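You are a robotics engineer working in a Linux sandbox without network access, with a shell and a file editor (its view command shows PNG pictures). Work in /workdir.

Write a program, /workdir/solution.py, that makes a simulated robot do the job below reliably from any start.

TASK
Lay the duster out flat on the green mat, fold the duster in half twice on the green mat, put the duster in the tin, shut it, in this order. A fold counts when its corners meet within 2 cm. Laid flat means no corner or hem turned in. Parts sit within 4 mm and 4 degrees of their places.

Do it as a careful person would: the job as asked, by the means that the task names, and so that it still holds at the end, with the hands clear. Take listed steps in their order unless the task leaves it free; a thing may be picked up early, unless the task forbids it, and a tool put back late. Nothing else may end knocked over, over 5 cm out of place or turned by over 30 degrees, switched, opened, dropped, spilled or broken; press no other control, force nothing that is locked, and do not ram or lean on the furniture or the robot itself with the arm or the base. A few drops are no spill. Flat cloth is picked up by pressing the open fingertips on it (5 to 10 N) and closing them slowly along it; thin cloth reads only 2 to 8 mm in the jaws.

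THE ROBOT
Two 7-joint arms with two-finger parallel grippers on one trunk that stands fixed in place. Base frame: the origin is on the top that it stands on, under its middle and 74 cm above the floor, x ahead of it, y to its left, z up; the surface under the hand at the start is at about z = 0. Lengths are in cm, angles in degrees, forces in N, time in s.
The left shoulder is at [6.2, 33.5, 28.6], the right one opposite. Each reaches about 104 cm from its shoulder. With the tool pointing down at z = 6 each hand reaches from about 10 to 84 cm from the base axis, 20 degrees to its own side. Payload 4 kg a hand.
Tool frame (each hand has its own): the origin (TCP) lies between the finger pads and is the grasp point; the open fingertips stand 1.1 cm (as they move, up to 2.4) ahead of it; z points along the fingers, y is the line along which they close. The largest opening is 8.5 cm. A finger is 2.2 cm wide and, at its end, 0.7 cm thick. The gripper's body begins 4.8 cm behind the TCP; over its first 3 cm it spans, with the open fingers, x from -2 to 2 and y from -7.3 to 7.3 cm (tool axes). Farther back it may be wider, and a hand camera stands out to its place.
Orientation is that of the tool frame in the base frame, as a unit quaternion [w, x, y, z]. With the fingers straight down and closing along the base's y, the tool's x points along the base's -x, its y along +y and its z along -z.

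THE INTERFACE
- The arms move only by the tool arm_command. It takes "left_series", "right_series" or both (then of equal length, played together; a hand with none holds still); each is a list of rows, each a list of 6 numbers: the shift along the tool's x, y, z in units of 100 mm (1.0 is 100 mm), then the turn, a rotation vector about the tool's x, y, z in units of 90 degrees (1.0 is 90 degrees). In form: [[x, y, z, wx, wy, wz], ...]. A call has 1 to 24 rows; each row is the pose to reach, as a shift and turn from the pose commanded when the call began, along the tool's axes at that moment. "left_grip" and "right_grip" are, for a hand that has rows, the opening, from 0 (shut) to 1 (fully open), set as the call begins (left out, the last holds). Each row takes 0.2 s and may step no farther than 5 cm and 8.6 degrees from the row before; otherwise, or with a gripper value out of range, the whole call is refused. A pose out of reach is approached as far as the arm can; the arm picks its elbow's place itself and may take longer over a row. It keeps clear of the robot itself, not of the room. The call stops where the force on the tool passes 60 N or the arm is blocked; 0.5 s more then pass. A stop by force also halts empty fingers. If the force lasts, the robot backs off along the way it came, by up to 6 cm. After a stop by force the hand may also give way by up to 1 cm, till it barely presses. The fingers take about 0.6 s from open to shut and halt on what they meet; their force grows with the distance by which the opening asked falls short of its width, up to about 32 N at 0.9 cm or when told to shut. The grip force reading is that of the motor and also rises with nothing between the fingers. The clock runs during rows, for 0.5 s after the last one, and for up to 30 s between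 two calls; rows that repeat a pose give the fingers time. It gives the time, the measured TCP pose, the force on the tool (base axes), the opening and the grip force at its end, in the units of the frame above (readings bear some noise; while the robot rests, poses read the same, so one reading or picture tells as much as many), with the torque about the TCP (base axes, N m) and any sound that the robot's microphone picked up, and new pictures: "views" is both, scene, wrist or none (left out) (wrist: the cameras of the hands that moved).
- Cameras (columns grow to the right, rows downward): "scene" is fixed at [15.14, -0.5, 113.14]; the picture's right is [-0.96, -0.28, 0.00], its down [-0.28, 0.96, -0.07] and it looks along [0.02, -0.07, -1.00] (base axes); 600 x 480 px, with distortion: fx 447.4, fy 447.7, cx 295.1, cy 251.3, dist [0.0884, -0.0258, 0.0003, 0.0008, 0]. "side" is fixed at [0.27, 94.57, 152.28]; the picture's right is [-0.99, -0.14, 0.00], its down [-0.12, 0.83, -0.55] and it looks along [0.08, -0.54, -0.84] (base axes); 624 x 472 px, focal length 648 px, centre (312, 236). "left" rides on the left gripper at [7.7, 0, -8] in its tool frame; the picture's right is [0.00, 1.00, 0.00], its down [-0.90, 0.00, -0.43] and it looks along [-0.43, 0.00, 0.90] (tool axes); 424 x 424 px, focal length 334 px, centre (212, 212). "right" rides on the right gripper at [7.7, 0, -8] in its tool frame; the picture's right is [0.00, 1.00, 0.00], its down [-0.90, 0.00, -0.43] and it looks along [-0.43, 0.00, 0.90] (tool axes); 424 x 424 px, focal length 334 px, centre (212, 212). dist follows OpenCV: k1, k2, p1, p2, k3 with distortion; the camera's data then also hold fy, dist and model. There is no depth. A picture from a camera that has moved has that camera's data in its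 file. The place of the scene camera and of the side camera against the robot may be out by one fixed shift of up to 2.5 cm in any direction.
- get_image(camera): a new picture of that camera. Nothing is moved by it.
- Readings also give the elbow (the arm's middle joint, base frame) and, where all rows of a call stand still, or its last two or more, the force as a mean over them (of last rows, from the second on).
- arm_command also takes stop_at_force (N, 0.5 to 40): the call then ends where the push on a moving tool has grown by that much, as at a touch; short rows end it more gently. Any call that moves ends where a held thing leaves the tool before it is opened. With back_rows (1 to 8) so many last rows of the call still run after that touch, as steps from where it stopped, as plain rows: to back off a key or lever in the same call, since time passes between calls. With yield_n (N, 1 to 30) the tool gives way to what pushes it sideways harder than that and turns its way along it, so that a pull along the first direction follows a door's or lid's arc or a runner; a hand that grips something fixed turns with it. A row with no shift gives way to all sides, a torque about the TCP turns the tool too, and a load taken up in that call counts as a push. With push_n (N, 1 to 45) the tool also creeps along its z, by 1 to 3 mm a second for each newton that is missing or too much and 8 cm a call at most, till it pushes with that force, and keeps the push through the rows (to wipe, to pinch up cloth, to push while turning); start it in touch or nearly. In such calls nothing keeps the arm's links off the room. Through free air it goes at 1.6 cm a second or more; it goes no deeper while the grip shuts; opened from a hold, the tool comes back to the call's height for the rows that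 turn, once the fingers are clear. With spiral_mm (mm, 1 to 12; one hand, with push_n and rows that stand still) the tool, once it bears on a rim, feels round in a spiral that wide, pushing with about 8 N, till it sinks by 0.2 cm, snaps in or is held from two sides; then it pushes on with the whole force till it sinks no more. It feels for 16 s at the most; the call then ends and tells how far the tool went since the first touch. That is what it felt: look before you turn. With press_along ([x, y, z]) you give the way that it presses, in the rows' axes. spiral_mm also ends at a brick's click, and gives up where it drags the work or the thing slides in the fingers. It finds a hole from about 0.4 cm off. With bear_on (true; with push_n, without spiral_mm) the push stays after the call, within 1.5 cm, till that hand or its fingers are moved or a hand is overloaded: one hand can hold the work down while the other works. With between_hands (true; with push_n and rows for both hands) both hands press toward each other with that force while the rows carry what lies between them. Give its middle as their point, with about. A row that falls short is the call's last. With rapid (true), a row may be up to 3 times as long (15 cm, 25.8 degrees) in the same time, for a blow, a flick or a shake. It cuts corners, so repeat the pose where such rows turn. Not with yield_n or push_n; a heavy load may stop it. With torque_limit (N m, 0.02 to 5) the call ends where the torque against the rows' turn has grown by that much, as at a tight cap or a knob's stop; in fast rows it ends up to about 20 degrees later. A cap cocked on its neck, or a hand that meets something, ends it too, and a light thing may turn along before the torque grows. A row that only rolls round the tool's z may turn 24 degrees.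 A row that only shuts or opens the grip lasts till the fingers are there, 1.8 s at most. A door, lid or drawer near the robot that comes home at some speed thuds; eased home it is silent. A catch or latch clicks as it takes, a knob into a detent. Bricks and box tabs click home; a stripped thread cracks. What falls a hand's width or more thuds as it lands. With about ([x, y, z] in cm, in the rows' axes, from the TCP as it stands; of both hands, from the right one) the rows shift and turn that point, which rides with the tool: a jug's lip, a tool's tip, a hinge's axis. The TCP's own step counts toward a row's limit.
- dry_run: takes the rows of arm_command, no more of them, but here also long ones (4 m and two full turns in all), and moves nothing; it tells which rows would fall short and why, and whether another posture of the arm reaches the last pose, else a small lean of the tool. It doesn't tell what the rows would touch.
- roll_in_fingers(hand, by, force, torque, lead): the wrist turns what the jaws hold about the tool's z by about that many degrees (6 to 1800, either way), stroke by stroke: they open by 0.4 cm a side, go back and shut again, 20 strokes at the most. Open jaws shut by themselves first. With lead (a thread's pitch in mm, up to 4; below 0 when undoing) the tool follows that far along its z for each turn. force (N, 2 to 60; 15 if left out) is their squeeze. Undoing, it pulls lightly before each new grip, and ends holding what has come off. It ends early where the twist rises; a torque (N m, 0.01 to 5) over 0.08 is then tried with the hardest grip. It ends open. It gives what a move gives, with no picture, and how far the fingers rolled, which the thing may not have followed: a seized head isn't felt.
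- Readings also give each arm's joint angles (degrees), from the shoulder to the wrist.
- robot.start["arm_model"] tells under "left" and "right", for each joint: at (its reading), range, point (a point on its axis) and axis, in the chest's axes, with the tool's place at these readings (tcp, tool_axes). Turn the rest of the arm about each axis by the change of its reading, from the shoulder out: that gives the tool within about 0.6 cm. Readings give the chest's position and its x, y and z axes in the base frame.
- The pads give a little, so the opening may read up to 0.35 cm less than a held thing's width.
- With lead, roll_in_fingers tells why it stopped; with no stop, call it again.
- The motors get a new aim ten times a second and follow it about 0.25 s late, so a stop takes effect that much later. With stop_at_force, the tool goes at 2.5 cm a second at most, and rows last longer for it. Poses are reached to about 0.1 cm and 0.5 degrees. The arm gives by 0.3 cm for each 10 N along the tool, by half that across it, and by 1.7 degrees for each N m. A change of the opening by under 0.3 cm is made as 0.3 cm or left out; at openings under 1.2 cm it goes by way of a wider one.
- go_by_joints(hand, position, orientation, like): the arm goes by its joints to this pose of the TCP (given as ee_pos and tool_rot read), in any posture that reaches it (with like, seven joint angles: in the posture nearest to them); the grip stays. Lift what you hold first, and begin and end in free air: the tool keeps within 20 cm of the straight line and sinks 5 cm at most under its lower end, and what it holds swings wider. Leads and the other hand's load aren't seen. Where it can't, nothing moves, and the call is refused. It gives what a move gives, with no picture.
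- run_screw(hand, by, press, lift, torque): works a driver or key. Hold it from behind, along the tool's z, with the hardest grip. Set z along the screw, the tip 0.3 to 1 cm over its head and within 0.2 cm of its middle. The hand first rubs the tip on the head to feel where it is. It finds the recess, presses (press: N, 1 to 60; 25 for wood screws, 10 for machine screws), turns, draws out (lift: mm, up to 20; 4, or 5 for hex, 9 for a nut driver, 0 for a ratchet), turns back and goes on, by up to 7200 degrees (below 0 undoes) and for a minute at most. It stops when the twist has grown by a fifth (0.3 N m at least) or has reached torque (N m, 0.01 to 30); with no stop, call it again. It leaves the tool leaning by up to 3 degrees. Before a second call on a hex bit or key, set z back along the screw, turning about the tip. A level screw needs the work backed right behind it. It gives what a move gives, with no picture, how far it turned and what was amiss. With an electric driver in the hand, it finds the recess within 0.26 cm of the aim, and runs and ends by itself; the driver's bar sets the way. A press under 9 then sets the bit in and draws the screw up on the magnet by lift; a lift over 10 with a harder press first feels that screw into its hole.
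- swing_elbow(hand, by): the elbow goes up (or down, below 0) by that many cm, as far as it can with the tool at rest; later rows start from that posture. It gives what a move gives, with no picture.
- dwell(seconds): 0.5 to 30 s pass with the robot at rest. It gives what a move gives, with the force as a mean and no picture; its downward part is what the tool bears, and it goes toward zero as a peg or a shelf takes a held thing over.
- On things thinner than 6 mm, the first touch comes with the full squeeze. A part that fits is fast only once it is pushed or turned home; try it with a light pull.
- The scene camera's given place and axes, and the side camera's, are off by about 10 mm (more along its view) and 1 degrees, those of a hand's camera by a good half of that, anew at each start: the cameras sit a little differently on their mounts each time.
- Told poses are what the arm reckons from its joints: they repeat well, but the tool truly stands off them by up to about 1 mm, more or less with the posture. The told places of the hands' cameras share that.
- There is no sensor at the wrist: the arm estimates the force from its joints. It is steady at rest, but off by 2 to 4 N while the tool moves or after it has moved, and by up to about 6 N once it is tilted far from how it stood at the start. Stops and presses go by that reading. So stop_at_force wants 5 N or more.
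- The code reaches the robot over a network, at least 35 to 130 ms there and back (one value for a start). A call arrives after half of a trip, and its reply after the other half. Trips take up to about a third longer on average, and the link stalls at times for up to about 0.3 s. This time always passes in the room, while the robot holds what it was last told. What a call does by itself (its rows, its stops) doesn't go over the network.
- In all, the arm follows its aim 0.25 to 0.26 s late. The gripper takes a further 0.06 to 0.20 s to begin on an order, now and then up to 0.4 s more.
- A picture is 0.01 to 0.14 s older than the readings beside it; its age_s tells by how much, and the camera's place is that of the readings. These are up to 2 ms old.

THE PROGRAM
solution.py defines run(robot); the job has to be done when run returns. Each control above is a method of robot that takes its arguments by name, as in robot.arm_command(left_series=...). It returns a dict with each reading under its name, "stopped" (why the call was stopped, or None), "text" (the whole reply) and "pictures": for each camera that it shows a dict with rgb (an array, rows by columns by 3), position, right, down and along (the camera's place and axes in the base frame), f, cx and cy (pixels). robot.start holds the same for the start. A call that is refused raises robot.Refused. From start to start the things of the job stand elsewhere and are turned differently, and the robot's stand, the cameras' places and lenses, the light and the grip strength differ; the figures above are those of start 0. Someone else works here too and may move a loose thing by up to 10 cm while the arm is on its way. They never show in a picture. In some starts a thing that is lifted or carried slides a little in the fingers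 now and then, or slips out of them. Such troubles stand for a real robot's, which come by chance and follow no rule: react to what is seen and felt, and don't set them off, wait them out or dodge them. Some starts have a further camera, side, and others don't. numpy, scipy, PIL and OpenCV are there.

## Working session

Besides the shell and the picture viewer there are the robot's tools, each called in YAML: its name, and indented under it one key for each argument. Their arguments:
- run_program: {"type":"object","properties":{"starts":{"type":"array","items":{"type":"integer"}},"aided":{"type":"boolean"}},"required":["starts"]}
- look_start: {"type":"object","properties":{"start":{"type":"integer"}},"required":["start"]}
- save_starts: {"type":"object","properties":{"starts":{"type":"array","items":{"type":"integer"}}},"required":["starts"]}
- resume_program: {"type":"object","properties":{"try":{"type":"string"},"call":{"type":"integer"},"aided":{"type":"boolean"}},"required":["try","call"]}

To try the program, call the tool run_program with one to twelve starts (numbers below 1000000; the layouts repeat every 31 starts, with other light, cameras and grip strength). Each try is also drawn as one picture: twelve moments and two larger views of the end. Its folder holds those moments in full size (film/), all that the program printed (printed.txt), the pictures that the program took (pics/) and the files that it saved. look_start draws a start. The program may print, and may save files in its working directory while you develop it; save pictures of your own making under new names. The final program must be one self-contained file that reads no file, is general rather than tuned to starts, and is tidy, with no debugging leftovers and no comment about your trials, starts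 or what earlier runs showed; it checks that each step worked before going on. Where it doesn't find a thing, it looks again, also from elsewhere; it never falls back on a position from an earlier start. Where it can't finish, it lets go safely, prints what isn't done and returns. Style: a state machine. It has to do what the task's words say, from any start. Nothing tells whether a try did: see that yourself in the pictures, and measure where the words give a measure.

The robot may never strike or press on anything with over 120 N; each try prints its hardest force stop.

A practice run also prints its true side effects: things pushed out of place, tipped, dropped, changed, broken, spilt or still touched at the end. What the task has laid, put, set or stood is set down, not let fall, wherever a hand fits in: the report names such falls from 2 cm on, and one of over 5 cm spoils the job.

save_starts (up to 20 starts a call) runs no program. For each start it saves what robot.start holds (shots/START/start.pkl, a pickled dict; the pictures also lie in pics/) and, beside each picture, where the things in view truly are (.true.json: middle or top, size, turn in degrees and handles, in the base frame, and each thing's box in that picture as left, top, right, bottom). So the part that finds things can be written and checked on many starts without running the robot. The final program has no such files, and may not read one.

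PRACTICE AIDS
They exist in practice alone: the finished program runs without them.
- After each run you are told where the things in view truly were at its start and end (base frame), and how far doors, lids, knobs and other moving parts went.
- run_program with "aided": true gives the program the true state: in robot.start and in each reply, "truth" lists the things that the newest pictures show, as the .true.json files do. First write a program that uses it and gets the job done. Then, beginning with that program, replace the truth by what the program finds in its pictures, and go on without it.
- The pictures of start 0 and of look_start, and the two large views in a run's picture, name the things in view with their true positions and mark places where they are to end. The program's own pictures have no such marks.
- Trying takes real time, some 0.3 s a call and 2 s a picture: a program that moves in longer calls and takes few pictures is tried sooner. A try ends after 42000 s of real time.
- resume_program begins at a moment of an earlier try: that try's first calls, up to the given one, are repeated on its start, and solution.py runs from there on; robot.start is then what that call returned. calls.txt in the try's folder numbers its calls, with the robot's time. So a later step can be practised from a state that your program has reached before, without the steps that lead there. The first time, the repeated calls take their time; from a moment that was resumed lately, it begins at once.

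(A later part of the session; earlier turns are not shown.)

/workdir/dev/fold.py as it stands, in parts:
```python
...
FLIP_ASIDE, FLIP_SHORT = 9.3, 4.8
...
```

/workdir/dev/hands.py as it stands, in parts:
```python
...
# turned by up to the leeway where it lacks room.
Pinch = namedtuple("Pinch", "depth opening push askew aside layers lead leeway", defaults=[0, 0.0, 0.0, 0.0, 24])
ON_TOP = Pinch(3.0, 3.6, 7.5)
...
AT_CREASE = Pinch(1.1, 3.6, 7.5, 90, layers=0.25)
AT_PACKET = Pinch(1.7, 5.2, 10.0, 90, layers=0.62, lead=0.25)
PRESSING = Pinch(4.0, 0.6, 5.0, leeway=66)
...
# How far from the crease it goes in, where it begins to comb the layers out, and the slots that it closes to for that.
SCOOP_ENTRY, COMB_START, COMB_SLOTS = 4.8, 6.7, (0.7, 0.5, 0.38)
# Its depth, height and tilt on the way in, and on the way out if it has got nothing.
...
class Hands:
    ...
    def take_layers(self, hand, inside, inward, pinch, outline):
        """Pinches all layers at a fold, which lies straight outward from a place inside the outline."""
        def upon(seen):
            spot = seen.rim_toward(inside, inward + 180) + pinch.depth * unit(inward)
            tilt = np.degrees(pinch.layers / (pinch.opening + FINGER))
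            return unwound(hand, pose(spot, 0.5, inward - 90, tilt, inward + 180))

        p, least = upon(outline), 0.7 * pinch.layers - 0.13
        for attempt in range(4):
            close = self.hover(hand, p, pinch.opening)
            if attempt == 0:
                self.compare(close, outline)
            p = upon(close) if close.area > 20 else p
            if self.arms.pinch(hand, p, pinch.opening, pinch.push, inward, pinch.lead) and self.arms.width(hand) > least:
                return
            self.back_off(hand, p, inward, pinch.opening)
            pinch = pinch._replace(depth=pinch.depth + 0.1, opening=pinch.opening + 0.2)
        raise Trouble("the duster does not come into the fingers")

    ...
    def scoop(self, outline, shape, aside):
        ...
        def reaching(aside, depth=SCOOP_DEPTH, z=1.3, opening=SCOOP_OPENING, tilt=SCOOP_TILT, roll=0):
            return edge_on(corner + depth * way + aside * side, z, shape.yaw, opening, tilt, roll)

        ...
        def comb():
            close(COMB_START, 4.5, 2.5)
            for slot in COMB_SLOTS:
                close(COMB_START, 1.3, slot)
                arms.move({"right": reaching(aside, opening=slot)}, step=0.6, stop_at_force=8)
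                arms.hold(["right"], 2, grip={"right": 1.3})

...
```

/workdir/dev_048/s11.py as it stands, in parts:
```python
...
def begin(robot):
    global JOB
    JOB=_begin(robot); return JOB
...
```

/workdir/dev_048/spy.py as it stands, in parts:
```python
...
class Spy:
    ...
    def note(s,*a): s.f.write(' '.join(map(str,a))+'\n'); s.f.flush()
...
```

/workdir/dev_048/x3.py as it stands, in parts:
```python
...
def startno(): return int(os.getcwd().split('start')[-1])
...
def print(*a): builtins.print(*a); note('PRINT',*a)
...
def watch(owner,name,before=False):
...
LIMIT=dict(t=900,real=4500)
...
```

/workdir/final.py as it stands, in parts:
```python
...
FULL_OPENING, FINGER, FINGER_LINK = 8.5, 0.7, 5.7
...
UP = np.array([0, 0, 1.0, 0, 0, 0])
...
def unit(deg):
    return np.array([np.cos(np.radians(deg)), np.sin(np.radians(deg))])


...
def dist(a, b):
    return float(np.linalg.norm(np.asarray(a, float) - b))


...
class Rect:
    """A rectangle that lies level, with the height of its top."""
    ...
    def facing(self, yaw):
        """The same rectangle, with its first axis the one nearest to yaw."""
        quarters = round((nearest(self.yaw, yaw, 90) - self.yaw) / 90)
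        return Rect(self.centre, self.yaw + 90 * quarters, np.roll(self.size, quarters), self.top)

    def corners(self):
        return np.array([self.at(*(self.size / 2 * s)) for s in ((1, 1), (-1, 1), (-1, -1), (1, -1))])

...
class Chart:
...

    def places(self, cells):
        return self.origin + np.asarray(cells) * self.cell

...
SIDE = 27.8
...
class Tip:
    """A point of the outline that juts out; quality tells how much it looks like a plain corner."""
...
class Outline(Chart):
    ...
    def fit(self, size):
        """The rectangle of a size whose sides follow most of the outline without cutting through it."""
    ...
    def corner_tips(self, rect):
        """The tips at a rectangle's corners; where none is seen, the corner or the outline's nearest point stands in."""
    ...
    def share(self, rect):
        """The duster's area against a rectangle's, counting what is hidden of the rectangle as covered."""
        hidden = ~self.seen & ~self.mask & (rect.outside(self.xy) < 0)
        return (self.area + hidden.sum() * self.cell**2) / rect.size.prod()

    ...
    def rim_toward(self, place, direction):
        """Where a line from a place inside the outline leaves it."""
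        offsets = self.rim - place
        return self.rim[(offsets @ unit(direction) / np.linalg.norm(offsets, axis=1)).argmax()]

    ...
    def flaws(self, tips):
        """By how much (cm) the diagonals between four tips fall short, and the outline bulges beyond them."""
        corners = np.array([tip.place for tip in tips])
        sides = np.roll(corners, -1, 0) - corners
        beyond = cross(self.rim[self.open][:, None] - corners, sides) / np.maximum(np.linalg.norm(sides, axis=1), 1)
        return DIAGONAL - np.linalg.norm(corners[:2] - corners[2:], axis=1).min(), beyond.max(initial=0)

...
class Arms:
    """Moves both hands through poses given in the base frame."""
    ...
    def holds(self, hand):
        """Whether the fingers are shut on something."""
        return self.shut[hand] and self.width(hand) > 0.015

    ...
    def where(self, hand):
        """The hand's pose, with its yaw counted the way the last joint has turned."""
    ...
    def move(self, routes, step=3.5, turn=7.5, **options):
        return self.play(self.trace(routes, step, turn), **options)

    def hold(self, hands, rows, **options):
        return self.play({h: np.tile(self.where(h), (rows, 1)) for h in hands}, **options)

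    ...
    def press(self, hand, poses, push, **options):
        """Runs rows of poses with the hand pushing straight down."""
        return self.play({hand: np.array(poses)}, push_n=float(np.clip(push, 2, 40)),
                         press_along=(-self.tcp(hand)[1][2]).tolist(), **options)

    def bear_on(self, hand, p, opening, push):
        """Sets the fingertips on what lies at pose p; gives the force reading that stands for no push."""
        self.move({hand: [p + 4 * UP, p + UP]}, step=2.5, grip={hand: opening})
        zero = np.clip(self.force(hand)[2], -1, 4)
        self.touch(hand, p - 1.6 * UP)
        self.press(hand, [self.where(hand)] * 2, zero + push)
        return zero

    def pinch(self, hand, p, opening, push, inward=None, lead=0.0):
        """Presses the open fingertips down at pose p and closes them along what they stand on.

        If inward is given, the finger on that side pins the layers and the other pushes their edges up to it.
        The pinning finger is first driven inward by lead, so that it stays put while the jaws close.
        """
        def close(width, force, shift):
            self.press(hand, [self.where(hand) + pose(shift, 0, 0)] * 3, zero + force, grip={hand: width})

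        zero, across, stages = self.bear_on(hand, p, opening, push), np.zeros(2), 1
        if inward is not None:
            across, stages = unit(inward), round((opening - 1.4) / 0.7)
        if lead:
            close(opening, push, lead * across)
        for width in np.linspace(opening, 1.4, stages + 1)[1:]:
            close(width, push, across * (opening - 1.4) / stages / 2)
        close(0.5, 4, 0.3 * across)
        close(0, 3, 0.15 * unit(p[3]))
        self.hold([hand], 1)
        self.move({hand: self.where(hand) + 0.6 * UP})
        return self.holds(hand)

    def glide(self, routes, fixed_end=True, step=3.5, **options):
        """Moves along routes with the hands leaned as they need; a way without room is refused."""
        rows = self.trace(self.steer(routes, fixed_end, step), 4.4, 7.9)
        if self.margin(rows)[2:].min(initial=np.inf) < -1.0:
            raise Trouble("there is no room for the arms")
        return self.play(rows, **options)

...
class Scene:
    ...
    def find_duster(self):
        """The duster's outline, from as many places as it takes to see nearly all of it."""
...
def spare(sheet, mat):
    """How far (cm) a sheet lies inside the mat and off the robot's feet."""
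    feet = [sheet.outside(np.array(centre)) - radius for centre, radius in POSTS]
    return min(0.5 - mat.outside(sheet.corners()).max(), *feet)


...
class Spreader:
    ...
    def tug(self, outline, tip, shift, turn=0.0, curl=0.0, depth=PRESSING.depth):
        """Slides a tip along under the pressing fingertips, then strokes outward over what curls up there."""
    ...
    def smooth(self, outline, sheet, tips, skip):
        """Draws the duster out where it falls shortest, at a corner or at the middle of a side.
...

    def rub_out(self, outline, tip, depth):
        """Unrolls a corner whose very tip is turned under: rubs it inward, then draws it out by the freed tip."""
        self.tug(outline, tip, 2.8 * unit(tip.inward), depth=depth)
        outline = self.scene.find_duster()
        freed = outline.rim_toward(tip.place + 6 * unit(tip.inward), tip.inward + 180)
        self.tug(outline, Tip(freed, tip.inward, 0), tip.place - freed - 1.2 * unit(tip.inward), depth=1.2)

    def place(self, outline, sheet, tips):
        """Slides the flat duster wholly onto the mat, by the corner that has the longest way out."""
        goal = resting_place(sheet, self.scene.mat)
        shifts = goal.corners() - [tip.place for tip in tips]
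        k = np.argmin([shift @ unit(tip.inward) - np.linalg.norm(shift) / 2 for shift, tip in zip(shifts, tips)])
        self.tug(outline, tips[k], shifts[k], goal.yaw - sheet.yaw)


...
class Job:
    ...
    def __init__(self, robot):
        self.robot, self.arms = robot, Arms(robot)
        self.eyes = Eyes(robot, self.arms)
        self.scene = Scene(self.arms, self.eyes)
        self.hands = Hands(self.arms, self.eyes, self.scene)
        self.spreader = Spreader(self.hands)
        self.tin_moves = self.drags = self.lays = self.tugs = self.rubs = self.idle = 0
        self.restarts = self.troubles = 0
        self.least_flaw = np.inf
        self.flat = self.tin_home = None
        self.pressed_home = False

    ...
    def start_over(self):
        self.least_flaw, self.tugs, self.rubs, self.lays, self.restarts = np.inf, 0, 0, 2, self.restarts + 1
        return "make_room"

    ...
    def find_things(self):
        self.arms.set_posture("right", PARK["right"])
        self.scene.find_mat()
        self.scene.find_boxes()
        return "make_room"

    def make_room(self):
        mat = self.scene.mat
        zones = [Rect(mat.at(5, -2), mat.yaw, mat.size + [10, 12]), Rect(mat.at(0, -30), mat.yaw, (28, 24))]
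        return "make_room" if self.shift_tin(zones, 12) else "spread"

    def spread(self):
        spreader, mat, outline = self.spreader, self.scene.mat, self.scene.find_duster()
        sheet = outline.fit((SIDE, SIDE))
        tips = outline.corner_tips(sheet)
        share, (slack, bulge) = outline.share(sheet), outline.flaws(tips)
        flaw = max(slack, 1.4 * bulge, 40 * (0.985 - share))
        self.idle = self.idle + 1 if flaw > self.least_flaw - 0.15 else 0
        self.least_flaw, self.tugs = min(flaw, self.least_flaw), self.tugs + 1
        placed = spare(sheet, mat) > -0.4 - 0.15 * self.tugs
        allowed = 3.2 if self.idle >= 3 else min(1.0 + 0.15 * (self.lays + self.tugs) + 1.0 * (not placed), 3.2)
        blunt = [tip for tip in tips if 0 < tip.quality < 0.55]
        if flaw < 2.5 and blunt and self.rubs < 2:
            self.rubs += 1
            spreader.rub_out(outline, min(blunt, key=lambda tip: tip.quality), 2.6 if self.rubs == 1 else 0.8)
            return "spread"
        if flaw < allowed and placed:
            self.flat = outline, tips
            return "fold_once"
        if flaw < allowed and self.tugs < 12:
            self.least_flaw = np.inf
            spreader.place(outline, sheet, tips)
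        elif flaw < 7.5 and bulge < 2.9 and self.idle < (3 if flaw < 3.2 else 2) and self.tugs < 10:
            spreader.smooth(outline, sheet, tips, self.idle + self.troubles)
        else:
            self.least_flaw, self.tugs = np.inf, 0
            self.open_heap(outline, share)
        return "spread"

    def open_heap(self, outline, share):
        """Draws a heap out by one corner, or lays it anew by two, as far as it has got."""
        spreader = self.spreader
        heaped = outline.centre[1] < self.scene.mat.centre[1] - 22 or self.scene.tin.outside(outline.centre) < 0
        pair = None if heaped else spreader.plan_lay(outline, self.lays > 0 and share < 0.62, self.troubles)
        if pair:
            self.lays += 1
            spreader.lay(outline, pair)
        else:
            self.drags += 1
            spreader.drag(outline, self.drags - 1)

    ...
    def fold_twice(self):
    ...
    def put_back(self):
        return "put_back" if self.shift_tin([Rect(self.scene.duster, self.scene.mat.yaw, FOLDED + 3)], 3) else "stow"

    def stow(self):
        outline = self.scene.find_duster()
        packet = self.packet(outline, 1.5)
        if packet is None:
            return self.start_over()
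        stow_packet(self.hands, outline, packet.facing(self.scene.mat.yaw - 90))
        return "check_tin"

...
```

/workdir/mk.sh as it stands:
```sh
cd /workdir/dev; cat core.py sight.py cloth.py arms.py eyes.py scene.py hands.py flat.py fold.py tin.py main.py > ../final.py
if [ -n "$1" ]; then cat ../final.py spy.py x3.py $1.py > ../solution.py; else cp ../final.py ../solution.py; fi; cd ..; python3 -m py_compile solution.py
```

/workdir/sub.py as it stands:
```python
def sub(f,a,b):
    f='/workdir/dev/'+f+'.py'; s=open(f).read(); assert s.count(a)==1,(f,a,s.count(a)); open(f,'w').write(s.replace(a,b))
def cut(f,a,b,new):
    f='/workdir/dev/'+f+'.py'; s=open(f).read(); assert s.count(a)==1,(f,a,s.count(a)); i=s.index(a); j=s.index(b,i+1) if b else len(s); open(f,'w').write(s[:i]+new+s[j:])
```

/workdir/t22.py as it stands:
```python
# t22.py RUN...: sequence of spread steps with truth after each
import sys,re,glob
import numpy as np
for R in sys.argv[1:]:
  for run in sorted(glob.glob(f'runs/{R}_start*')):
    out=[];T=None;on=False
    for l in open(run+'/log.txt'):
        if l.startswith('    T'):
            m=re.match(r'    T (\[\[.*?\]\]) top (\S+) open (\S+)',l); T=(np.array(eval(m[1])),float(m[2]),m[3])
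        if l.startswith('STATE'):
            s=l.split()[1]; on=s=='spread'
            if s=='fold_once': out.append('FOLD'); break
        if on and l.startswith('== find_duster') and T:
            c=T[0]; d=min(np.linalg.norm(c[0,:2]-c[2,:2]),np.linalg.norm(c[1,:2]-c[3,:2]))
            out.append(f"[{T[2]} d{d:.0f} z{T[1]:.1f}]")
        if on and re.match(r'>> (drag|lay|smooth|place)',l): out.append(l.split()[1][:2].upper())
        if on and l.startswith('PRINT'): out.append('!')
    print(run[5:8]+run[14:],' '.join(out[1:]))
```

```bash
cd /workdir; cat > e4.py <<'E'
from sub import *
sub('hands','''                close(COMB_START, 1.3, slot)
''','''                arms.move({"right": reaching(COMB_START, opening=1.3)}, step=1.2, grip={"right": 1.3})
                close(COMB_START, slot)
''')
cut('arms','    def pinch(self','    def glide','''    def pinch(self, hand, p, opening, push, inward=None, ledge=0.0):
        """Presses the open fingertips down at pose p and closes them along what they stand on.

        If inward is given, the finger on that side pins the layers and the other pushes their edges up to it.
        To keep that finger lower by the ledge of a thick fold, the hand tilts more and more as the jaws close.
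        """
        def close(width, force, shift):
            here = self.where(hand)
            tilt = max(np.degrees(ledge / (max(width, 1.4) + FINGER)) + here[4:] @ across, 0) if ledge else 0
            self.press(hand, [here + np.r_[shift, 0, 0, -tilt * across]] * 3, zero + force, grip={hand: width})

        zero, across, stages = self.bear_on(hand, p, opening, push), np.zeros(2), 1
        if inward is not None:
            across, stages = unit(inward), round((opening - 1.4) / 0.7)
        if ledge:
            close(opening, push, 0.25 * across)
        for width in np.linspace(opening, 1.4, stages + 1)[1:]:
            close(width, push, across * (opening - 1.4) / stages / 2)
        close(0.5, 4, 0.3 * across)
        close(0, 3, 0.15 * unit(p[3]))
        self.hold([hand], 1)
        self.move({hand: self.where(hand) + 0.6 * UP})
        return self.holds(hand)

''')
sub('hands','depth opening push askew aside layers lead leeway','depth opening push askew aside layers ledge leeway')
sub('hands','AT_PACKET = Pinch(1.7, 5.2, 10.0, 90, layers=0.62, lead=0.25)','AT_PACKET = Pinch(1.7, 5.2, 13.0, 90, layers=0.62, ledge=0.5)')
sub('hands','pinch.lead)','pinch.ledge)')
cut('flat','    def rub_out','    def place','''    def rub_out(self, outline, tip, corner, again):
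        """Unrolls a tip that falls short of its corner: rubs it inward, then draws it out by the freed tip."""
        short, way = max(dist(tip.place, corner), 1.2), unit(tip.inward)
        self.tug(outline, tip, (1.3 + 1.2 * short) * way, depth=0.8 if again else 1.3 + short)
        outline = self.scene.find_duster()
        freed = outline.rim_toward(tip.place + (4 + 2 * short) * way, tip.inward + 180)
        self.tug(outline, Tip(freed, tip.inward, 0), corner - 0.3 * way - freed, depth=1.2)

''')
E
python3 e4.py; python3 t22.py 047 046 | cut -c1-200 | head -30; grep -n "rub_out" -A3 runs/048_start341/log.txt | head -5; grep -n ">> tug" runs/048_start341/log.txt  runs/048_start347/log.txt runs/048_start356/log.txt | cut -c1-200
```

```text
047314 DR [0.75 d22 z3.0] LA [0.98 d39 z1.7] [0.97 d38 z1.9] [0.99 d38 z1.6] PL [0.98 d38 z1.6] PL [0.97 d38 z1.7] FOLD
047319 DR [0.69 d20 z4.3] LA [0.98 d39 z1.7] PL [0.96 d36 z2.1] FOLD
047321 DR [0.52 d17 z4.1] LA [0.96 d38 z1.8] PL [0.96 d38 z1.7] FOLD
047323 DR [0.64 d22 z4.0] LA [0.99 d39 z1.5] PL [0.99 d38 z1.5] FOLD
047326 DR [0.57 d22 z4.7] LA [0.69 d27 z2.8] LA [0.96 d38 z1.7] PL [0.99 d38 z1.5] FOLD
047333 DR [0.56 d12 z4.2] LA [0.64 d26 z2.6] LA [0.88 d34 z2.1] SM [0.91 d36 z2.8] SM [0.93 d36 z2.1] SM [0.92 d34 z2.9] SM [0.74 d28 z4.2] LA [0.84 d30 z3.9] SM [0.85 d30 z3.8] SM [0.85 d33 z4.1] SM 
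047334 DR [0.72 d25 z3.3] LA [1.0 d38 z2.0] PL [0.99 d38 z1.6] FOLD
047335 DR [0.79 d23 z2.7] LA [0.89 d36 z1.8] SM [0.86 d36 z2.6] SM [0.93 d37 z1.7] SM [0.96 d38 z1.6] PL [0.98 d38 z1.7] PL [0.96 d38 z1.7] FOLD
047337 DR [0.64 d22 z4.1] LA [0.93 d35 z2.4] SM [0.98 d38 z1.8] PL [0.95 d34 z2.2] SM [0.97 d36 z1.7] FOLD
047338 DR [0.65 d21 z3.5] LA [0.98 d38 z1.6] [0.96 d37 z1.8] [0.98 d38 z1.6] PL [0.98 d38 z1.6] FOLD
047339 DR [0.76 d23 z3.3] LA [0.98 d38 z1.5] PL [0.98 d38 z1.5] FOLD
047340 DR [0.73 d24 z3.6] LA [0.99 d39 z1.6] PL [0.99 d39 z1.6] FOLD
046186 [0.33 d16 z5.1] [0.32 d14 z4.3] DR [0.69 d20 z3.2] LA [0.98 d36 z1.7] [0.98 d36 z1.5] ! [0.95 d34 z2.5] LA [0.77 d27 z2.7] LA [0.86 d32 z2.9] SM [0.84 d34 z2.5] SM [0.82 d33 z2.9] LA !
046187 [0.31 d17 z5.6] ! [0.34 d19 z4.1] DR [0.45 d21 z4.4] LA [0.91 d37 z2.8] SM [0.77 d30 z3.3] LA [0.97 d37 z1.8] ! [0.95 d35 z2.8] SM [0.95 d35 z2.1] LA [0.98 d38 z1.6] PL [0.98 d39 z1.6] FOLD
046192 [0.34 d14 z4.4] DR [0.61 d17 z4.2] LA [0.97 d38 z1.6] PL [0.97 d38 z1.8] FOLD
046201 [0.29 d14 z4.9] [0.2 d13 z5.0] DR [0.34 d15 z5.3] LA [0.45 d7 z3.6] LA ! [0.44 d6 z3.6] LA [0.95 d36 z2.1] ! [0.91 d35 z2.5] SM [0.92 d35 z2.5] LA ! [0.9 d34 z2.6] SM [0.97 d36 z2.0] !
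046208 [0.35 d18 z4.8] [0.29 d14 z5.5] DR [0.34 d11 z5.1] LA [0.63 d24 z3.6] LA [0.85 d32 z2.4] SM [0.94 d36 z2.3] PL [0.86 d36 z3.0] SM [0.95 d37 z2.1] PL [0.91 d36 z2.0] SM [0.94 d37 z2.3] [0.95 d36
046217 [0.38 d17 z4.4] [0.37 d17 z5.0] DR [0.48 d19 z4.6] LA [0.69 d16 z3.0] LA [0.94 d33 z3.7] SM [0.96 d34 z3.0] SM [0.96 d36 z1.5] SM [0.98 d37 z2.4] PL [0.89 d34 z2.5] SM [0.97 d38 z1.6] [0.98 d38
046218 [0.49 d20 z4.0] [0.4 d15 z4.0] DR [0.43 d16 z4.5] LA [0.88 d33 z3.3] SM [0.94 d36 z2.2] SM [0.98 d38 z1.8] [1.0 d38 z1.4] PL [0.98 d37 z1.7] PL [0.97 d38 z1.5] FOLD
046223 [0.33 d17 z5.0] [0.35 d15 z4.7] DR [0.54 d19 z3.4] LA [0.75 d30 z2.3] LA [0.98 d38 z1.6] [0.99 d39 z1.5] PL [0.9 d36 z2.1] SM [0.96 d38 z1.7] PL [0.98 d38 z1.5] FOLD
046239 [0.43 d19 z3.7] LA [0.74 d32 z2.8] LA [0.79 d28 z4.2] LA [0.94 d37 z1.8] PL [0.98 d38 z1.6] ! [0.95 d36 z2.0] [0.96 d36 z1.9] PL [0.96 d36 z1.6] SM [0.99 d38 z1.6] PL [0.98 d38 z1.6] FOLD
046248 [0.27 d12 z4.3] LA [0.65 d23 z4.3] LA [0.89 d31 z2.9] SM [0.97 d36 z1.8] PL [0.91 d34 z2.1] SM [0.97 d34 z1.8] SM [0.89 d31 z3.5] LA !
046249 [0.43 d21 z3.8] LA [0.95 d34 z2.2] SM [0.92 d32 z2.4] ! [0.88 d30 z2.6] SM [0.91 d30 z2.8] LA [0.98 d36 z2.5] PL [0.97 d36 z2.8] [0.98 d37 z1.9] FOLD
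046254 [0.35 d12 z5.0] LA [0.89 d28 z2.4] SM [0.87 d29 z2.3] SM [0.97 d38 z1.5] [0.99 d38 z1.5] FOLD
325:>> rub_out [. Tip([38.0, 3.9] 507 q0.24) 2.60]
326->> tug [. Tip([38.0, 3.9] 507 q0.24) [-2.3, 1.5]]
327-  margin 7.0 at 0 of 8 {'right': [40.0, 3.0, 11.0, 147.0, -2.0, 1.0]}
328-92 arm_ t=226.7 real=1011 {'right_grip': 0.07058823529411765}  
runs/048_start341/log.txt:326:>> tug [. Tip([38.0, 3.9] 507 q0.24) [-2.3, 1.5]]
runs/048_start341/log.txt:356:>> tug [. Tip([36.9, 4.6] 507 q0.00) [2.1, -1.3]]
runs/048_start341/log.txt:390:>> tug [. Tip([6.3, 24.4] 327 q0.91) [-8.2, 0.3] 6.78]
runs/048_start347/log.txt:320:>> tug [. Tip([37.7, 3.9] 507 q0.18) [-2.4, 1.5]]
runs/048_start347/log.txt:350:>> tug [. Tip([36.8, 4.5] 507 q0.00) [2.0, -1.3]]
runs/048_start347/log.txt:383:>> tug [. Tip([38.6, 3.3] 507 q0.08) [-2.4, 1.5]]
runs/048_start347/log.txt:413:>> tug [. Tip([38.2, 3.5] 507 q0.00) [1.4, -0.9]]
runs/048_start347/log.txt:447:>> tug [. Tip([7.2, 23.3] 327 q1.00) [-9.1, 1.4] 6.64]
runs/048_start356/log.txt:337:>> tug [. Tip([19.5, 0.4] 427 q0.92) [-2.9, -6.7]]
runs/048_start356/log.txt:371:>> tug [. Tip([17.0, -5.2] 429 q0.88) [-2.4, -6.2]]
runs/048_start356/log.txt:405:>> tug [. Tip([30.6, 20.2] 248 q0.00) [1.9, 4.7]]
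runs/048_start356/log.txt:441:>> tug [. Tip([19.0, 18.7] 292 q0.00) [-1.2, 2.9]]
runs/048_start356/log.txt:477:>> tug [. Tip([30.7, 23.1] 607 q0.00) [2.1, 5.0]]
runs/048_start356/log.txt:513:>> tug [. Tip([31.9, 27.4] 603 q0.53) [-1.3, -2.5]]
runs/048_start356/log.txt:543:>> tug [. Tip([31.4, 26.3] 603 q0.00) [1.1, 2.2]]
runs/048_start356/log.txt:576:>> tug [. Tip([33.1, 27.5] 603 q0.36) [-1.3, -2.5]]
runs/048_start356/log.txt:606:>> tug [. Tip([32.1, 25.5] 603 q0.00) [1.5, 3.0]]
runs/048_start356/log.txt:640:>> tug [. Tip([7.0, 20.8] 333 q1.01) [-9.0, 3.7] 1.08]
runs/048_start356/log.txt:674:>> tug [. Tip([24.8, 30.7] 243 q0.42) [1.3, 2.6]]
runs/048_start356/log.txt:729:>> tug [. Tip([12.2, 5.2] 426 q0.96) [-5.2, -7.0] -1.50]
```

```bash
cd /workdir; cat > e4.py <<'E'
from sub import *
cut('main','    def spread(self):','    def open_heap','''    def spread(self):
        spreader, mat, outline = self.spreader, self.scene.mat, self.scene.find_duster()
        sheet = outline.fit((SIDE, SIDE)).facing(mat.yaw + 15)
        tips = outline.corner_tips(sheet)
        share, (slack, bulge) = outline.share(sheet), outline.flaws(tips)
        short = np.array([dist(tip.place, corner) for tip, corner in zip(tips, sheet.corners())])
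        turned_in = short + [0.6 * (0 < tip.quality < 0.55) for tip in tips]
        flaw, k = max(slack, 1.4 * bulge, 40 * (0.985 - share), short.max()), turned_in.argmax()
        self.idle = self.idle + 1 if flaw > self.least_flaw - 0.15 else 0
        self.least_flaw, self.tugs = min(flaw, self.least_flaw), self.tugs + 1
        placed = spare(sheet, mat) > -0.4 - 0.15 * self.tugs
        allowed = 3.2 if self.idle >= 3 else min(1.0 + 0.15 * (self.lays + self.tugs) + 1.0 * (not placed), 3.2)
        if flaw < 3.2 and turned_in[k] > 1.35 + 0.1 * len(self.rubbed) and self.rubbed.count(k) < 3 and len(self.rubbed) < 5:
            self.rubbed.append(k)
            spreader.rub_out(outline, tips[k], sheet.corners()[k], self.rubbed.count(k) == 2)
        elif flaw < allowed and placed:
            self.flat = outline, tips
            return "fold_once"
        elif flaw < allowed and self.tugs < 12:
            self.least_flaw = np.inf
            spreader.place(outline, sheet, tips)
        elif flaw < 7.5 and bulge < 2.9 and self.idle < (3 if flaw < 3.2 else 2) and self.tugs < 10:
            spreader.smooth(outline, sheet, tips, self.idle + self.troubles)
        else:
            self.least_flaw, self.tugs, self.rubbed = np.inf, 0, []
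            self.open_heap(outline, share)
        return "spread"

''')
sub('main','self.tin_moves = self.drags = self.lays = self.tugs = self.rubs = self.idle = 0\n        self.restarts = self.troubles = 0\n        self.least_flaw = np.inf','self.tin_moves = self.drags = self.lays = self.tugs = self.idle = self.restarts = self.troubles = 0\n        self.least_flaw, self.rubbed = np.inf, []')
sub('main','self.least_flaw, self.tugs, self.rubs, self.lays, self.restarts = np.inf, 0, 0, 2, self.restarts + 1','self.least_flaw, self.tugs, self.rubbed, self.lays, self.restarts = np.inf, 0, [], 2, self.restarts + 1')
E
python3 e4.py; cat > dev/s14.py <<'E'

LIMIT.update(t=1100,real=4500)
LEDGE={}
_take_packet=take_packet
def take_packet(hands,outline,packet):
    global AT_PACKET
    AT_PACKET=AT_PACKET._replace(ledge=LEDGE.get(startno(),0.5)); note('>> S',AT_PACKET.ledge); return _take_packet(hands,outline,packet)
watch(None,'straighten_strip',True); watch(Spreader,'rub_out',True); watch(Job,'start_over',True)
_p2=Arms.play
def play2(self,rows,*a,**k):
    if LIMIT.get('look')==2 and VIEWS and not a and 'views' not in k and list(rows)==['right'] and rows['right'][-1][2]<8 and 'push_n' not in k: k['views']='wrist'
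    if LIMIT.get('look')==1 and VIEWS and not a and 'views' not in k and 'push_n' in k and 'grip' in k: k['views']='wrist'
    return _p2(self,rows,*a,**k)
Arms.play=play2
def looking(name,level):
    f=getattr(Job,name)
    def g(self):
        LIMIT['look']=level; note('>> V aside',FLIP_ASIDE,'layers',FLIP_SHORT)
        try: return f(self)
        finally: LIMIT['look']=0
    setattr(Job,name,g)
looking('fold_twice',2); looking('stow',1)
if os.environ.get('V')=='2':
    def run(robot):
        job=begin(robot); job.find_things(); job.make_room(); job.scene.duster=np.array([24,15.]); job.fold_twice(); job.scene.duster=np.array([24,22.])
        job.robot._r.poly=Rect((24.7,22),0,14.2).corners(); job.put_back(); job.stow()
if os.environ.get('V')=='3':
    def run(robot):
        job=begin(robot); job.find_things(); job.make_room(); job.robot._r.poly=Rect((15.6,16),19,27.8).corners(); job.robot._r.own=[0,1,2,3]; job.scene.duster=np.array([16,15.]); o=job.scene.find_duster()
        sh=o.fit((SIDE,SIDE)).facing(15); tips=o.corner_tips(sh)
        for k in range(4):
            job.robot._r.poly=Rect((15.6,16),19,27.8).corners()
            try: job.spreader.rub_out(o,Tip(tips[k].place+1.5*unit(tips[k].inward),tips[k].inward,1),sh.corners()[k],False); print('ok',k)
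            except Trouble as t: print(k,t)
E
sh mk.sh s14; V=2 python3 dev/fake.py 3 24.7 15 0 14 27.8 2>&1 | tail -30 | cut -c1-200; grep -n "push_n" -A1 runs/fake_start3/log.txt | tail -22 | cut -c1-220; V=3 python3 dev/fake.py 4 2>&1 | tail -30 | cut -c1-200
```

```text
51 2 -0.9 [('r', [25, 6, 3, 6, 17, -44], 3.4, 10)]
52 0 -0.4 [('r', [25, 6, 2, 6, 17, -44], 2.8, 10)]
52 1 -0.4 [('r', [25, 6, 2, 6, 17, -44], 2.8, 10)]
52 2 -0.4 [('r', [25, 6, 2, 6, 17, -44], 2.8, 10)]
53 0 -0.1 [('r', [25, 5, 2, 6, 17, -44], 2.4, 9)]
54 0 0.1 [('r', [25, 5, 2, 6, 17, -44], 2.2, 9)]
54 1 0.1 [('r', [25, 5, 2, 6, 17, -44], 2.2, 9)]
54 2 0.1 [('r', [25, 5, 2, 6, 17, -44], 2.2, 9)]
57 2 -0.1 [('r', [25, 5, 2, 6, 17, -44], 2.4, 9)]
58 0 0.2 [('r', [25, 5, 1, 6, 17, -44], 2.2, 9)]
58 1 0.2 [('r', [25, 5, 1, 6, 17, -44], 2.2, 9)]
58 2 0.2 [('r', [25, 5, 1, 6, 17, -44], 2.2, 9)]
61 2 -0.1 [('r', [25, 5, 2, 6, 17, -44], 2.4, 9)]
62 0 0.2 [('r', [25, 5, 1, 6, 17, -44], 2.1, 9)]
62 1 0.2 [('r', [25, 5, 1, 6, 17, -44], 2.1, 9)]
62 2 0.2 [('r', [25, 5, 1, 6, 17, -44], 2.1, 9)]
STATE put_back 74 111.2
78 2 0.1 [('r', [45, -9, 5, 90, 0, 0], 0.1, 31)]
78 3 -0.7 [('r', [45, -9, 4, 90, 0, 0], -0.7, 30)]
78 4 -1.3 [('r', [45, -9, 3, 90, 0, 0], -1.3, 29)]
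78 5 -1.3 [('r', [45, -9, 2, 90, 0, 0], -1.3, 28)]
79 0 -1.3 [('r', [45, -10, 2, 90, 0, 0], -1.3, 28)]
79 1 -1.3 [('r', [45, -10, 2, 90, 0, 0], -1.3, 28)]
80 0 -1.2 [('r', [45, -9, 3, 90, 0, 0], -1.2, 29)]
80 1 -1.2 [('r', [44, -10, 3, 92, 0, 0], -1.2, 28)]
80 2 -0.6 [('r', [42, -10, 3, 93, 0, 0], -0.6, 26)]
82 0 -1.3 [('r', [31, -12, 2, 107, 0, 0], -1.3, 12)]
82 1 -1.3 [('r', [31, -12, 2, 107, 0, 0], -1.3, 12)]
STATE stow 83 127.6
sim 167 cpu 18
152-    l [30.82, 3.48, 2.6] F [0.0, 0.0, 0.0] M [0.0, 0.0, 0.0] w 0.5 0.0 q [52, 38, 0, 116, 4, 29, -55] e [22, 13, 62]
153:44 arm_ t=67.2 real=11 {'left_grip': 0.0, 'push_n': 3.0}  ['']
154-    l [30.97, 3.48, 2.6] F [0.0, 0.0, 0.0] M [0.0, 0.0, 0.0] w 1.2 0.0 q [51, 38, 0, 115, 4, 29, -55] e [22, 13, 62]
--
293:90 arm_ t=140.2 real=17 {'push_n': 13.0}  ['']
294-    r [24.7, 16.33, 2.59] F [0.0, 0.0, 0.0] M [0.0, 0.0, 0.0] w 5.2 0.0 q [68, 46, 0, 96, -4, 33, -65] e [17, -5, 58]
295:91 arm_ t=141.4 real=17 {'right_grip': 0.611764705882353, 'push_n': 13.0}  ['']
296-    r [24.7, 16.58, 2.59] F [0.0, 0.0, 0.0] M [0.0, 0.0, 0.0] w 5.2 0.0 q [68, 46, 0, 95, -4, 33, -65] e [17, -5, 58]
297:92 arm_ t=142.6 real=17 {'right_grip': np.float64(0.5223529411764707), 'push_n': 13.0}  ['']
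298-    r [24.7, 16.96, 2.59] F [0.0, 0.0, 0.0] M [0.0, 0.0, 0.0] w 4.440000000000001 0.0 q [68, 46, 0, 95, -4, 34, -65] e [17, -5, 58]
299:93 arm_ t=143.8 real=17 {'right_grip': np.float64(0.4329411764705883), 'push_n': 13.0}  ['']
300-    r [24.7, 17.32, 2.59] F [0.0, 0.0, 0.0] M [0.0, 0.0, 0.0] w 3.68 0.0 q [68, 46, 0, 94, -4, 33, -65] e [17, -5, 58]
301:94 arm_ t=145.0 real=17 {'right_grip': np.float64(0.34352941176470586), 'push_n': 13.0}  ['']
302-    r [24.7, 17.65, 2.58] F [0.0, 0.0, 0.0] M [0.0, 0.0, 0.0] w 2.92 0.0 q [68, 46, 0, 95, -6, 32, -63] e [17, -5, 58]
303:95 arm_ t=146.2 real=17 {'right_grip': np.float64(0.25411764705882356), 'push_n': 13.0}  ['']
304-    r [24.7, 17.95, 2.57] F [0.0, 0.0, 0.0] M [0.0, 0.0, 0.0] w 2.16 0.0 q [68, 46, 0, 97, -8, 28, -61] e [17, -5, 58]
305:96 arm_ t=147.4 real=17 {'right_grip': np.float64(0.16470588235294117), 'push_n': 13.0}  ['']
306-    r [24.7, 18.19, 2.54] F [0.0, 0.0, 0.0] M [0.0, 0.0, 0.0] w 1.4 0.0 q [67, 45, 0, 100, -14, 23, -55] e [18, -6, 58]
307:97 arm_ t=148.6 real=17 {'right_grip': 0.058823529411764705, 'push_n': 4.0}  ['']
308-    r [24.7, 18.49, 2.54] F [0.0, 0.0, 0.0] M [0.0, 0.0, 0.0] w 0.5 0.0 q [67, 45, 0, 100, -13, 23, -55] e [18, -6, 58]
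309:98 arm_ t=149.8 real=17 {'right_grip': 0.0, 'push_n': 3.0}  ['']
310-    r [24.85, 18.49, 2.54] F [0.0, 0.0, 0.0] M [0.0, 0.0, 0.0] w 1.2 0.0 q [67, 45, 0, 100, -13, 23, -55] e [18, -6, 58]
28 5 -1.2 [('r', [40, -13, 3, 40, 0, 0], -1.2, 23)]
28 6 -1.2 [('r', [41, -14, 3, 40, 0, 0], -1.2, 23)]
29 0 -1.3 [('r', [41, -14, 3, 40, 0, 0], -1.3, 23)]
29 1 -1.3 [('r', [41, -14, 3, 40, 0, 0], -1.3, 22)]
29 2 -1.3 [('r', [41, -14, 2, 40, 0, 0], -1.3, 21)]
29 3 -1.3 [('r', [41, -14, 2, 40, 0, 0], -1.3, 21)]
30 0 -1.3 [('r', [41, -14, 2, 40, 0, 0], -1.3, 21)]
30 1 -1.3 [('r', [41, -14, 2, 40, 0, 0], -1.3, 21)]
ok 0
59 36 0.2 [('r', [2, 23, 11, -59, 4, -7], 0.2, 21)]
61 0 0.2 [('r', [2, 23, 11, -59, 4, -7], 0.2, 21)]
62 0 0.2 [('r', [2, 23, 9, -59, 4, -7], 0.2, 22)]
62 1 0.2 [('r', [2, 23, 7, -59, 4, -7], 0.2, 22)]
69 12 0.3 [('r', [2, 23, 11, -59, 4, -7], 0.3, 21)]
70 0 0.3 [('r', [2, 23, 11, -59, 4, -7], 0.3, 21)]
71 0 0.3 [('r', [2, 23, 9, -59, 4, -7], 0.3, 22)]
71 1 0.3 [('r', [2, 23, 7, -59, 4, -7], 0.3, 22)]
ok 1
76 29 0.5 [('r', [9, 2, 12, 31, 27, 16], 0.5, 40)]
78 0 0.5 [('r', [9, 2, 12, 31, 27, 16], 0.5, 40)]
79 0 0.4 [('r', [9, 2, 10, 31, 27, 16], 0.4, 42)]
93 0 0.5 [('r', [9, 2, 10, -2, 32, -1], 0.5, 27)]
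97 2 0.3 [('r', [7, -1, 9, -2, 52, -6], 0.3, 24)]
97 3 -0.5 [('r', [7, -1, 10, -2, 56, -9], -0.5, 24)]
ok 2
98 0 -0.7 [('r', [7, -1, 11, -2, 56, -9], -0.7, 24)]
98 1 -0.3 [('r', [8, -1, 11, 1, 54, -10], -0.3, 24)]
98 2 0.2 [('r', [8, -1, 11, 3, 52, -11], 0.2, 23)]
ok 3
sim 219 cpu 27
```

```bash
cd /workdir; V=2 python3 dev/fake.py 3 24.7 15 0 14 27.8 2>&1 | grep -v "^[78]" | cut -c1-160 | head -30; awk '/>> scoop/{f=1} f&&/margin|^[0-9]+ arm|^    [rl] /{print} /STATE check_folds/{exit}' runs/047_start314/log.txt | cut -c1-130 | sed -n 30,75p
```

```text
STATE find_things 0 0
STATE make_room 22 31.4
26 2 0.1 [('r', [31, -12, 5, 107, 0, 0], 0.1, 13)]
26 3 -0.7 [('r', [31, -12, 4, 107, 0, 0], -0.7, 13)]
26 4 -1.3 [('r', [31, -12, 3, 107, 0, 0], -1.3, 13)]
26 5 -1.3 [('r', [31, -12, 2, 107, 0, 0], -1.3, 12)]
27 0 -1.3 [('r', [31, -12, 2, 107, 0, 0], -1.3, 12)]
27 1 -1.3 [('r', [31, -12, 2, 107, 0, 0], -1.3, 12)]
28 0 -1.2 [('r', [31, -12, 3, 107, 0, 0], -1.2, 13)]
28 1 -1.2 [('r', [33, -12, 3, 105, 0, 0], -1.2, 15)]
28 2 -1.2 [('r', [34, -12, 3, 104, 0, 0], -1.2, 17)]
28 3 -1.2 [('r', [35, -11, 3, 102, 0, 0], -1.2, 19)]
28 4 -1.2 [('r', [37, -11, 3, 100, 0, 0], -1.2, 21)]
28 5 -1.2 [('r', [38, -11, 3, 99, 0, 0], -1.2, 22)]
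28 6 -1.2 [('r', [40, -11, 3, 97, 0, 0], -1.2, 23)]
28 7 -1.2 [('r', [41, -10, 3, 95, 0, 0], -1.2, 25)]
28 8 -1.2 [('r', [42, -10, 3, 93, 0, 0], -1.2, 26)]
28 9 -1.2 [('r', [44, -10, 3, 92, 0, 0], -1.2, 28)]
28 10 -1.2 [('r', [45, -10, 3, 90, 0, 0], -1.2, 29)]
29 0 -1.3 [('r', [45, -10, 3, 90, 0, 0], -1.3, 29)]
29 1 -1.3 [('r', [45, -10, 3, 90, 0, 0], -1.3, 28)]
29 2 -1.3 [('r', [45, -10, 2, 90, 0, 0], -1.3, 28)]
29 3 -1.3 [('r', [45, -10, 2, 90, 0, 0], -1.3, 27)]
30 0 -1.3 [('r', [45, -10, 2, 90, 0, 0], -1.3, 28)]
30 1 -1.3 [('r', [45, -10, 2, 90, 0, 0], -1.3, 28)]
STATE fold_twice 31 45.6
49 5 0.4 [('r', [25, 7, 3, 38, 17, -44], 3.9, 10)]
50 0 0.3 [('l', [30, 5, 6, -25, 14, 34], 7.1, 11), ('r', [25, 7, 3, 35, 17, -44], 3.9, 10)]
50 1 0.3 [('l', [30, 5, 5, -25, 14, 34], 6.8, 12), ('r', [25, 7, 3, 32, 17, -44], 3.9, 10)]
50 2 0.4 [('l', [30, 5, 5, -25, 14, 34], 6.4, 12), ('r', [25, 7, 3, 29, 17, -44], 4.0, 10)]
178 arm_ t=379.2 real=2039 {'views': 'both'}  
    l [30.49, 4.2, 2.75] F [-1.4, 2.1, 3.6] w 0.24 30.1 q [24, 46, -40, 116, 49, 41, -97] e [34, 22, 58]
179 arm_ t=380.0 real=2050 {'views': 'both'}  
    l [30.61, 4.16, 3.24] F [0.0, 1.7, -0.5] w 0.24 29.4 q [23, 45, -41, 116, 48, 41, -96] e [33, 22, 59]
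  margin 3.3 at 0 of 15 {'left': [29.0, 5.0, 6.0, -25.0, 14.0, 34.0]}
180 arm_ t=383.6 real=2091 {'views': 'both'}  
    l [29.81, 6.53, 7.84] F [2.1, 1.9, -1.2] w 0.21 29.7 q [-27, 63, -71, 128, 52, 26, -48] e [39, 51, 48]
  margin 3.0 at 7 of 8 {'right': [24.0, 2.0, 3.0, 38.0, 16.0, -44.0]}
181 arm_ t=388.9 real=2148 {'views': 'wrist', 'stop_at_force': 15}  
    r [25.04, 0.48, 4.84] F [2.5, -0.9, -0.7] w 6.99 0.1 q [6, 51, -24, 134, -97, 29, 114] e [38, -30, 56]
  margin 0.4 at 5 of 6 {'right': [25.0, 7.0, 3.0, 38.0, 16.0, -44.0]}
182 arm_ t=391.5 real=2178 {'views': 'wrist', 'stop_at_force': 15}  
    r [25.13, 5.6, 4.82] F [2.2, -1.3, -0.2] w 6.99 0.0 q [13, 51, -27, 130, -103, 26, 110] e [38, -26, 55]
  margin 0.0 at 7 of 8 {'left': [30.0, 4.0, 3.0, -25.0, 14.0, 34.0], 'right': [24.0, 8.0, 3.0, 13.0, 16.0, -44.0]}
183 arm_ t=393.7 real=2207 {'views': 'both'}  
    l [30.63, 5.38, 4.41] F [1.1, 2.4, -1.1] w 0.21 29.8 q [-23, 65, -64, 127, 56, 22, -49] e [41, 48, 47]
    r [24.46, 6.03, 4.79] F [2.9, -0.6, 0.2] w 6.99 0.1 q [11, 53, -31, 130, -109, 23, 92] e [39, -27, 54]
  margin -0.8 at 0 of 3 {'right': [24.0, 7.0, 3.0, 6.0, 16.0, -44.0]}
184 arm_ t=395.0 real=2223 {'views': 'wrist', 'right_grip': 0.5294117647058824}  
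    r [25.02, 5.04, 4.39] F [1.6, 0.1, 0.4] w 4.53 0.0 q [8, 54, -33, 130, -106, 21, 85] e [40, -29, 53]
  margin -0.4 at 0 of 3 {'right': [24.0, 6.0, 2.0, 6.0, 16.0, -44.0]}
185 arm_ t=396.1 real=2238 {'views': 'wrist', 'right_grip': 0.29411764705882354}  
    r [25.07, 4.16, 3.76] F [3.3, 0.4, 0.5] w 2.52 0.1 q [8, 55, -32, 131, -107, 22, 87] e [40, -29, 53]
  margin 0.0 at 0 of 3 {'right': [24.0, 5.0, 2.0, 6.0, 16.0, -44.0]}
186 arm_ t=397.8 real=2258 {'views': 'wrist', 'right_grip': 0.1411764705882353}  
    r [25.11, 3.67, 3.22] F [2.6, -0.3, 0.0] w 1.2 0.0 q [7, 56, -30, 131, -107, 23, 89] e [40, -29, 53]
  margin 0.2 at 0 of 3 {'right': [24.0, 5.0, 1.0, 6.0, 16.0, -44.0]}
187 arm_ t=399.0 real=2273 {'views': 'wrist', 'right_grip': 0.04941176470588235}  
    r [25.04, 3.42, 3.02] F [3.2, -0.5, 1.8] w 0.39 0.1 q [8, 56, -30, 132, -107, 24, 89] e [40, -29, 52]
  margin 0.6 at 0 of 6 {'right': [21.0, 5.0, 1.0, 6.0, 16.0, -44.0]}
188 arm_ t=400.9 real=2297 {'views': 'wrist', 'stop_at_force': 8}  
    r [21.85, 3.32, 3.06] F [3.1, -0.6, -0.1] w 0.39 0.0 q [13, 55, -26, 137, -120, 29, 100] e [39, -26, 53]
189 arm_ t=402.0 real=2314 {'views': 'wrist', 'right_grip': 0.0}  
    r [21.89, 3.42, 2.96] F [2.0, -1.2, -0.1] w 0.24 29.6 q [13, 55, -26, 137, -120, 29, 100] e [40, -26, 53]
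190 arm_ t=403.2 real=2332 {'views': 'both', 'left_grip': 0.2823529411764706}  
    l [30.63, 5.4, 4.42] F [0.7, 2.4, -1.7] w 2.4 0.1 q [-23, 66, -64, 127, 56, 22, -48] e [41, 49, 46]
191 arm_ t=405.6 real=2358 {}  
    l [32.77, 11.13, 14.05] F [1.3, 1.1, -2.0] w 2.4 0.0 q [-33, 52, -81, 122, 39, 45, -50] e [33, 52, 55]
192 arm_ t=407.5 real=2380 {}  
    l [32.72, 11.09, 18.13] F [1.6, 2.7, -0.4] w 2.4 0.0 q [-35, 49, -87, 119, 34, 50, -48] e [31, 52, 57]
    l [34.4, 36.55, 39.73] F [0.3, 0.6, 0.1] w 2.4 0.1 q [-22, 2, -4, 90, -10, 97, -4] e [7, 34, 71]
    l [19.99, 61.93, 33.25] F [0.2, 0.4, 0.4] w 2.4 0.0 q [-46, 2, 20, 100, -1, 78, 6] e [7, 34, 71]
195 arm_ t=415.6 real=2464 {}  
    l [20.09, 62.04, 33.35] F [0.3, 0.0, 1.2] w 2.4 0.1 q [-45, 2, 20, 100, 0, 78, 5] e [7, 34, 71]
  margin 2.4 at 0 of 22 {'right': [21.0, 24.0, 2.0, -2.0, 15.0, 13.0]}
196 arm_ t=420.8 real=2522 {'views': 'wrist'}  
```

```bash
cd /workdir; sed -i 's/SCOOP_ENTRY, COMB_START, COMB_SLOTS = 4.8, 6.7,/SCOOP_ENTRY, COMB_START, COMB_SLOTS = 4.8, 6.8,/' dev/hands.py; sh mk.sh s14; sh ff.sh 3 8; rm -rf dev_049; cp -r dev dev_049
```

```text
[3] find_things 0 0;make_room 22 31.4;make_room 31 45.6;spread 33 48.2;spread 52 75.2;spread 90 136.2;spread 103 153.6;spread 116 178.4;fold_once 123 194.8;fold_twice 150 241.2;check_folds 197 308.2;put_back 199 311.2;put_back 208 327.2;stow 210 329.8;check_tin 234 370.4;shut 236 372.6;check_lid 247 388.0;sim 394 cpu 49;
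[8] find_things 0 0;make_room 22 31.4;make_room 31 46.2;spread 33 48.8;spread 52 76.2;spread 89 136.4;spread 102 153.8;fold_once 108 166.2;fold_twice 135 215.4;check_folds 182 282.4;put_back 184 285.4;put_back 193 301.6;stow 195 304.2;check_tin 219 343.0;shut 221 345.2;check_lid 231 363.2;sim 370 cpu 45;
```

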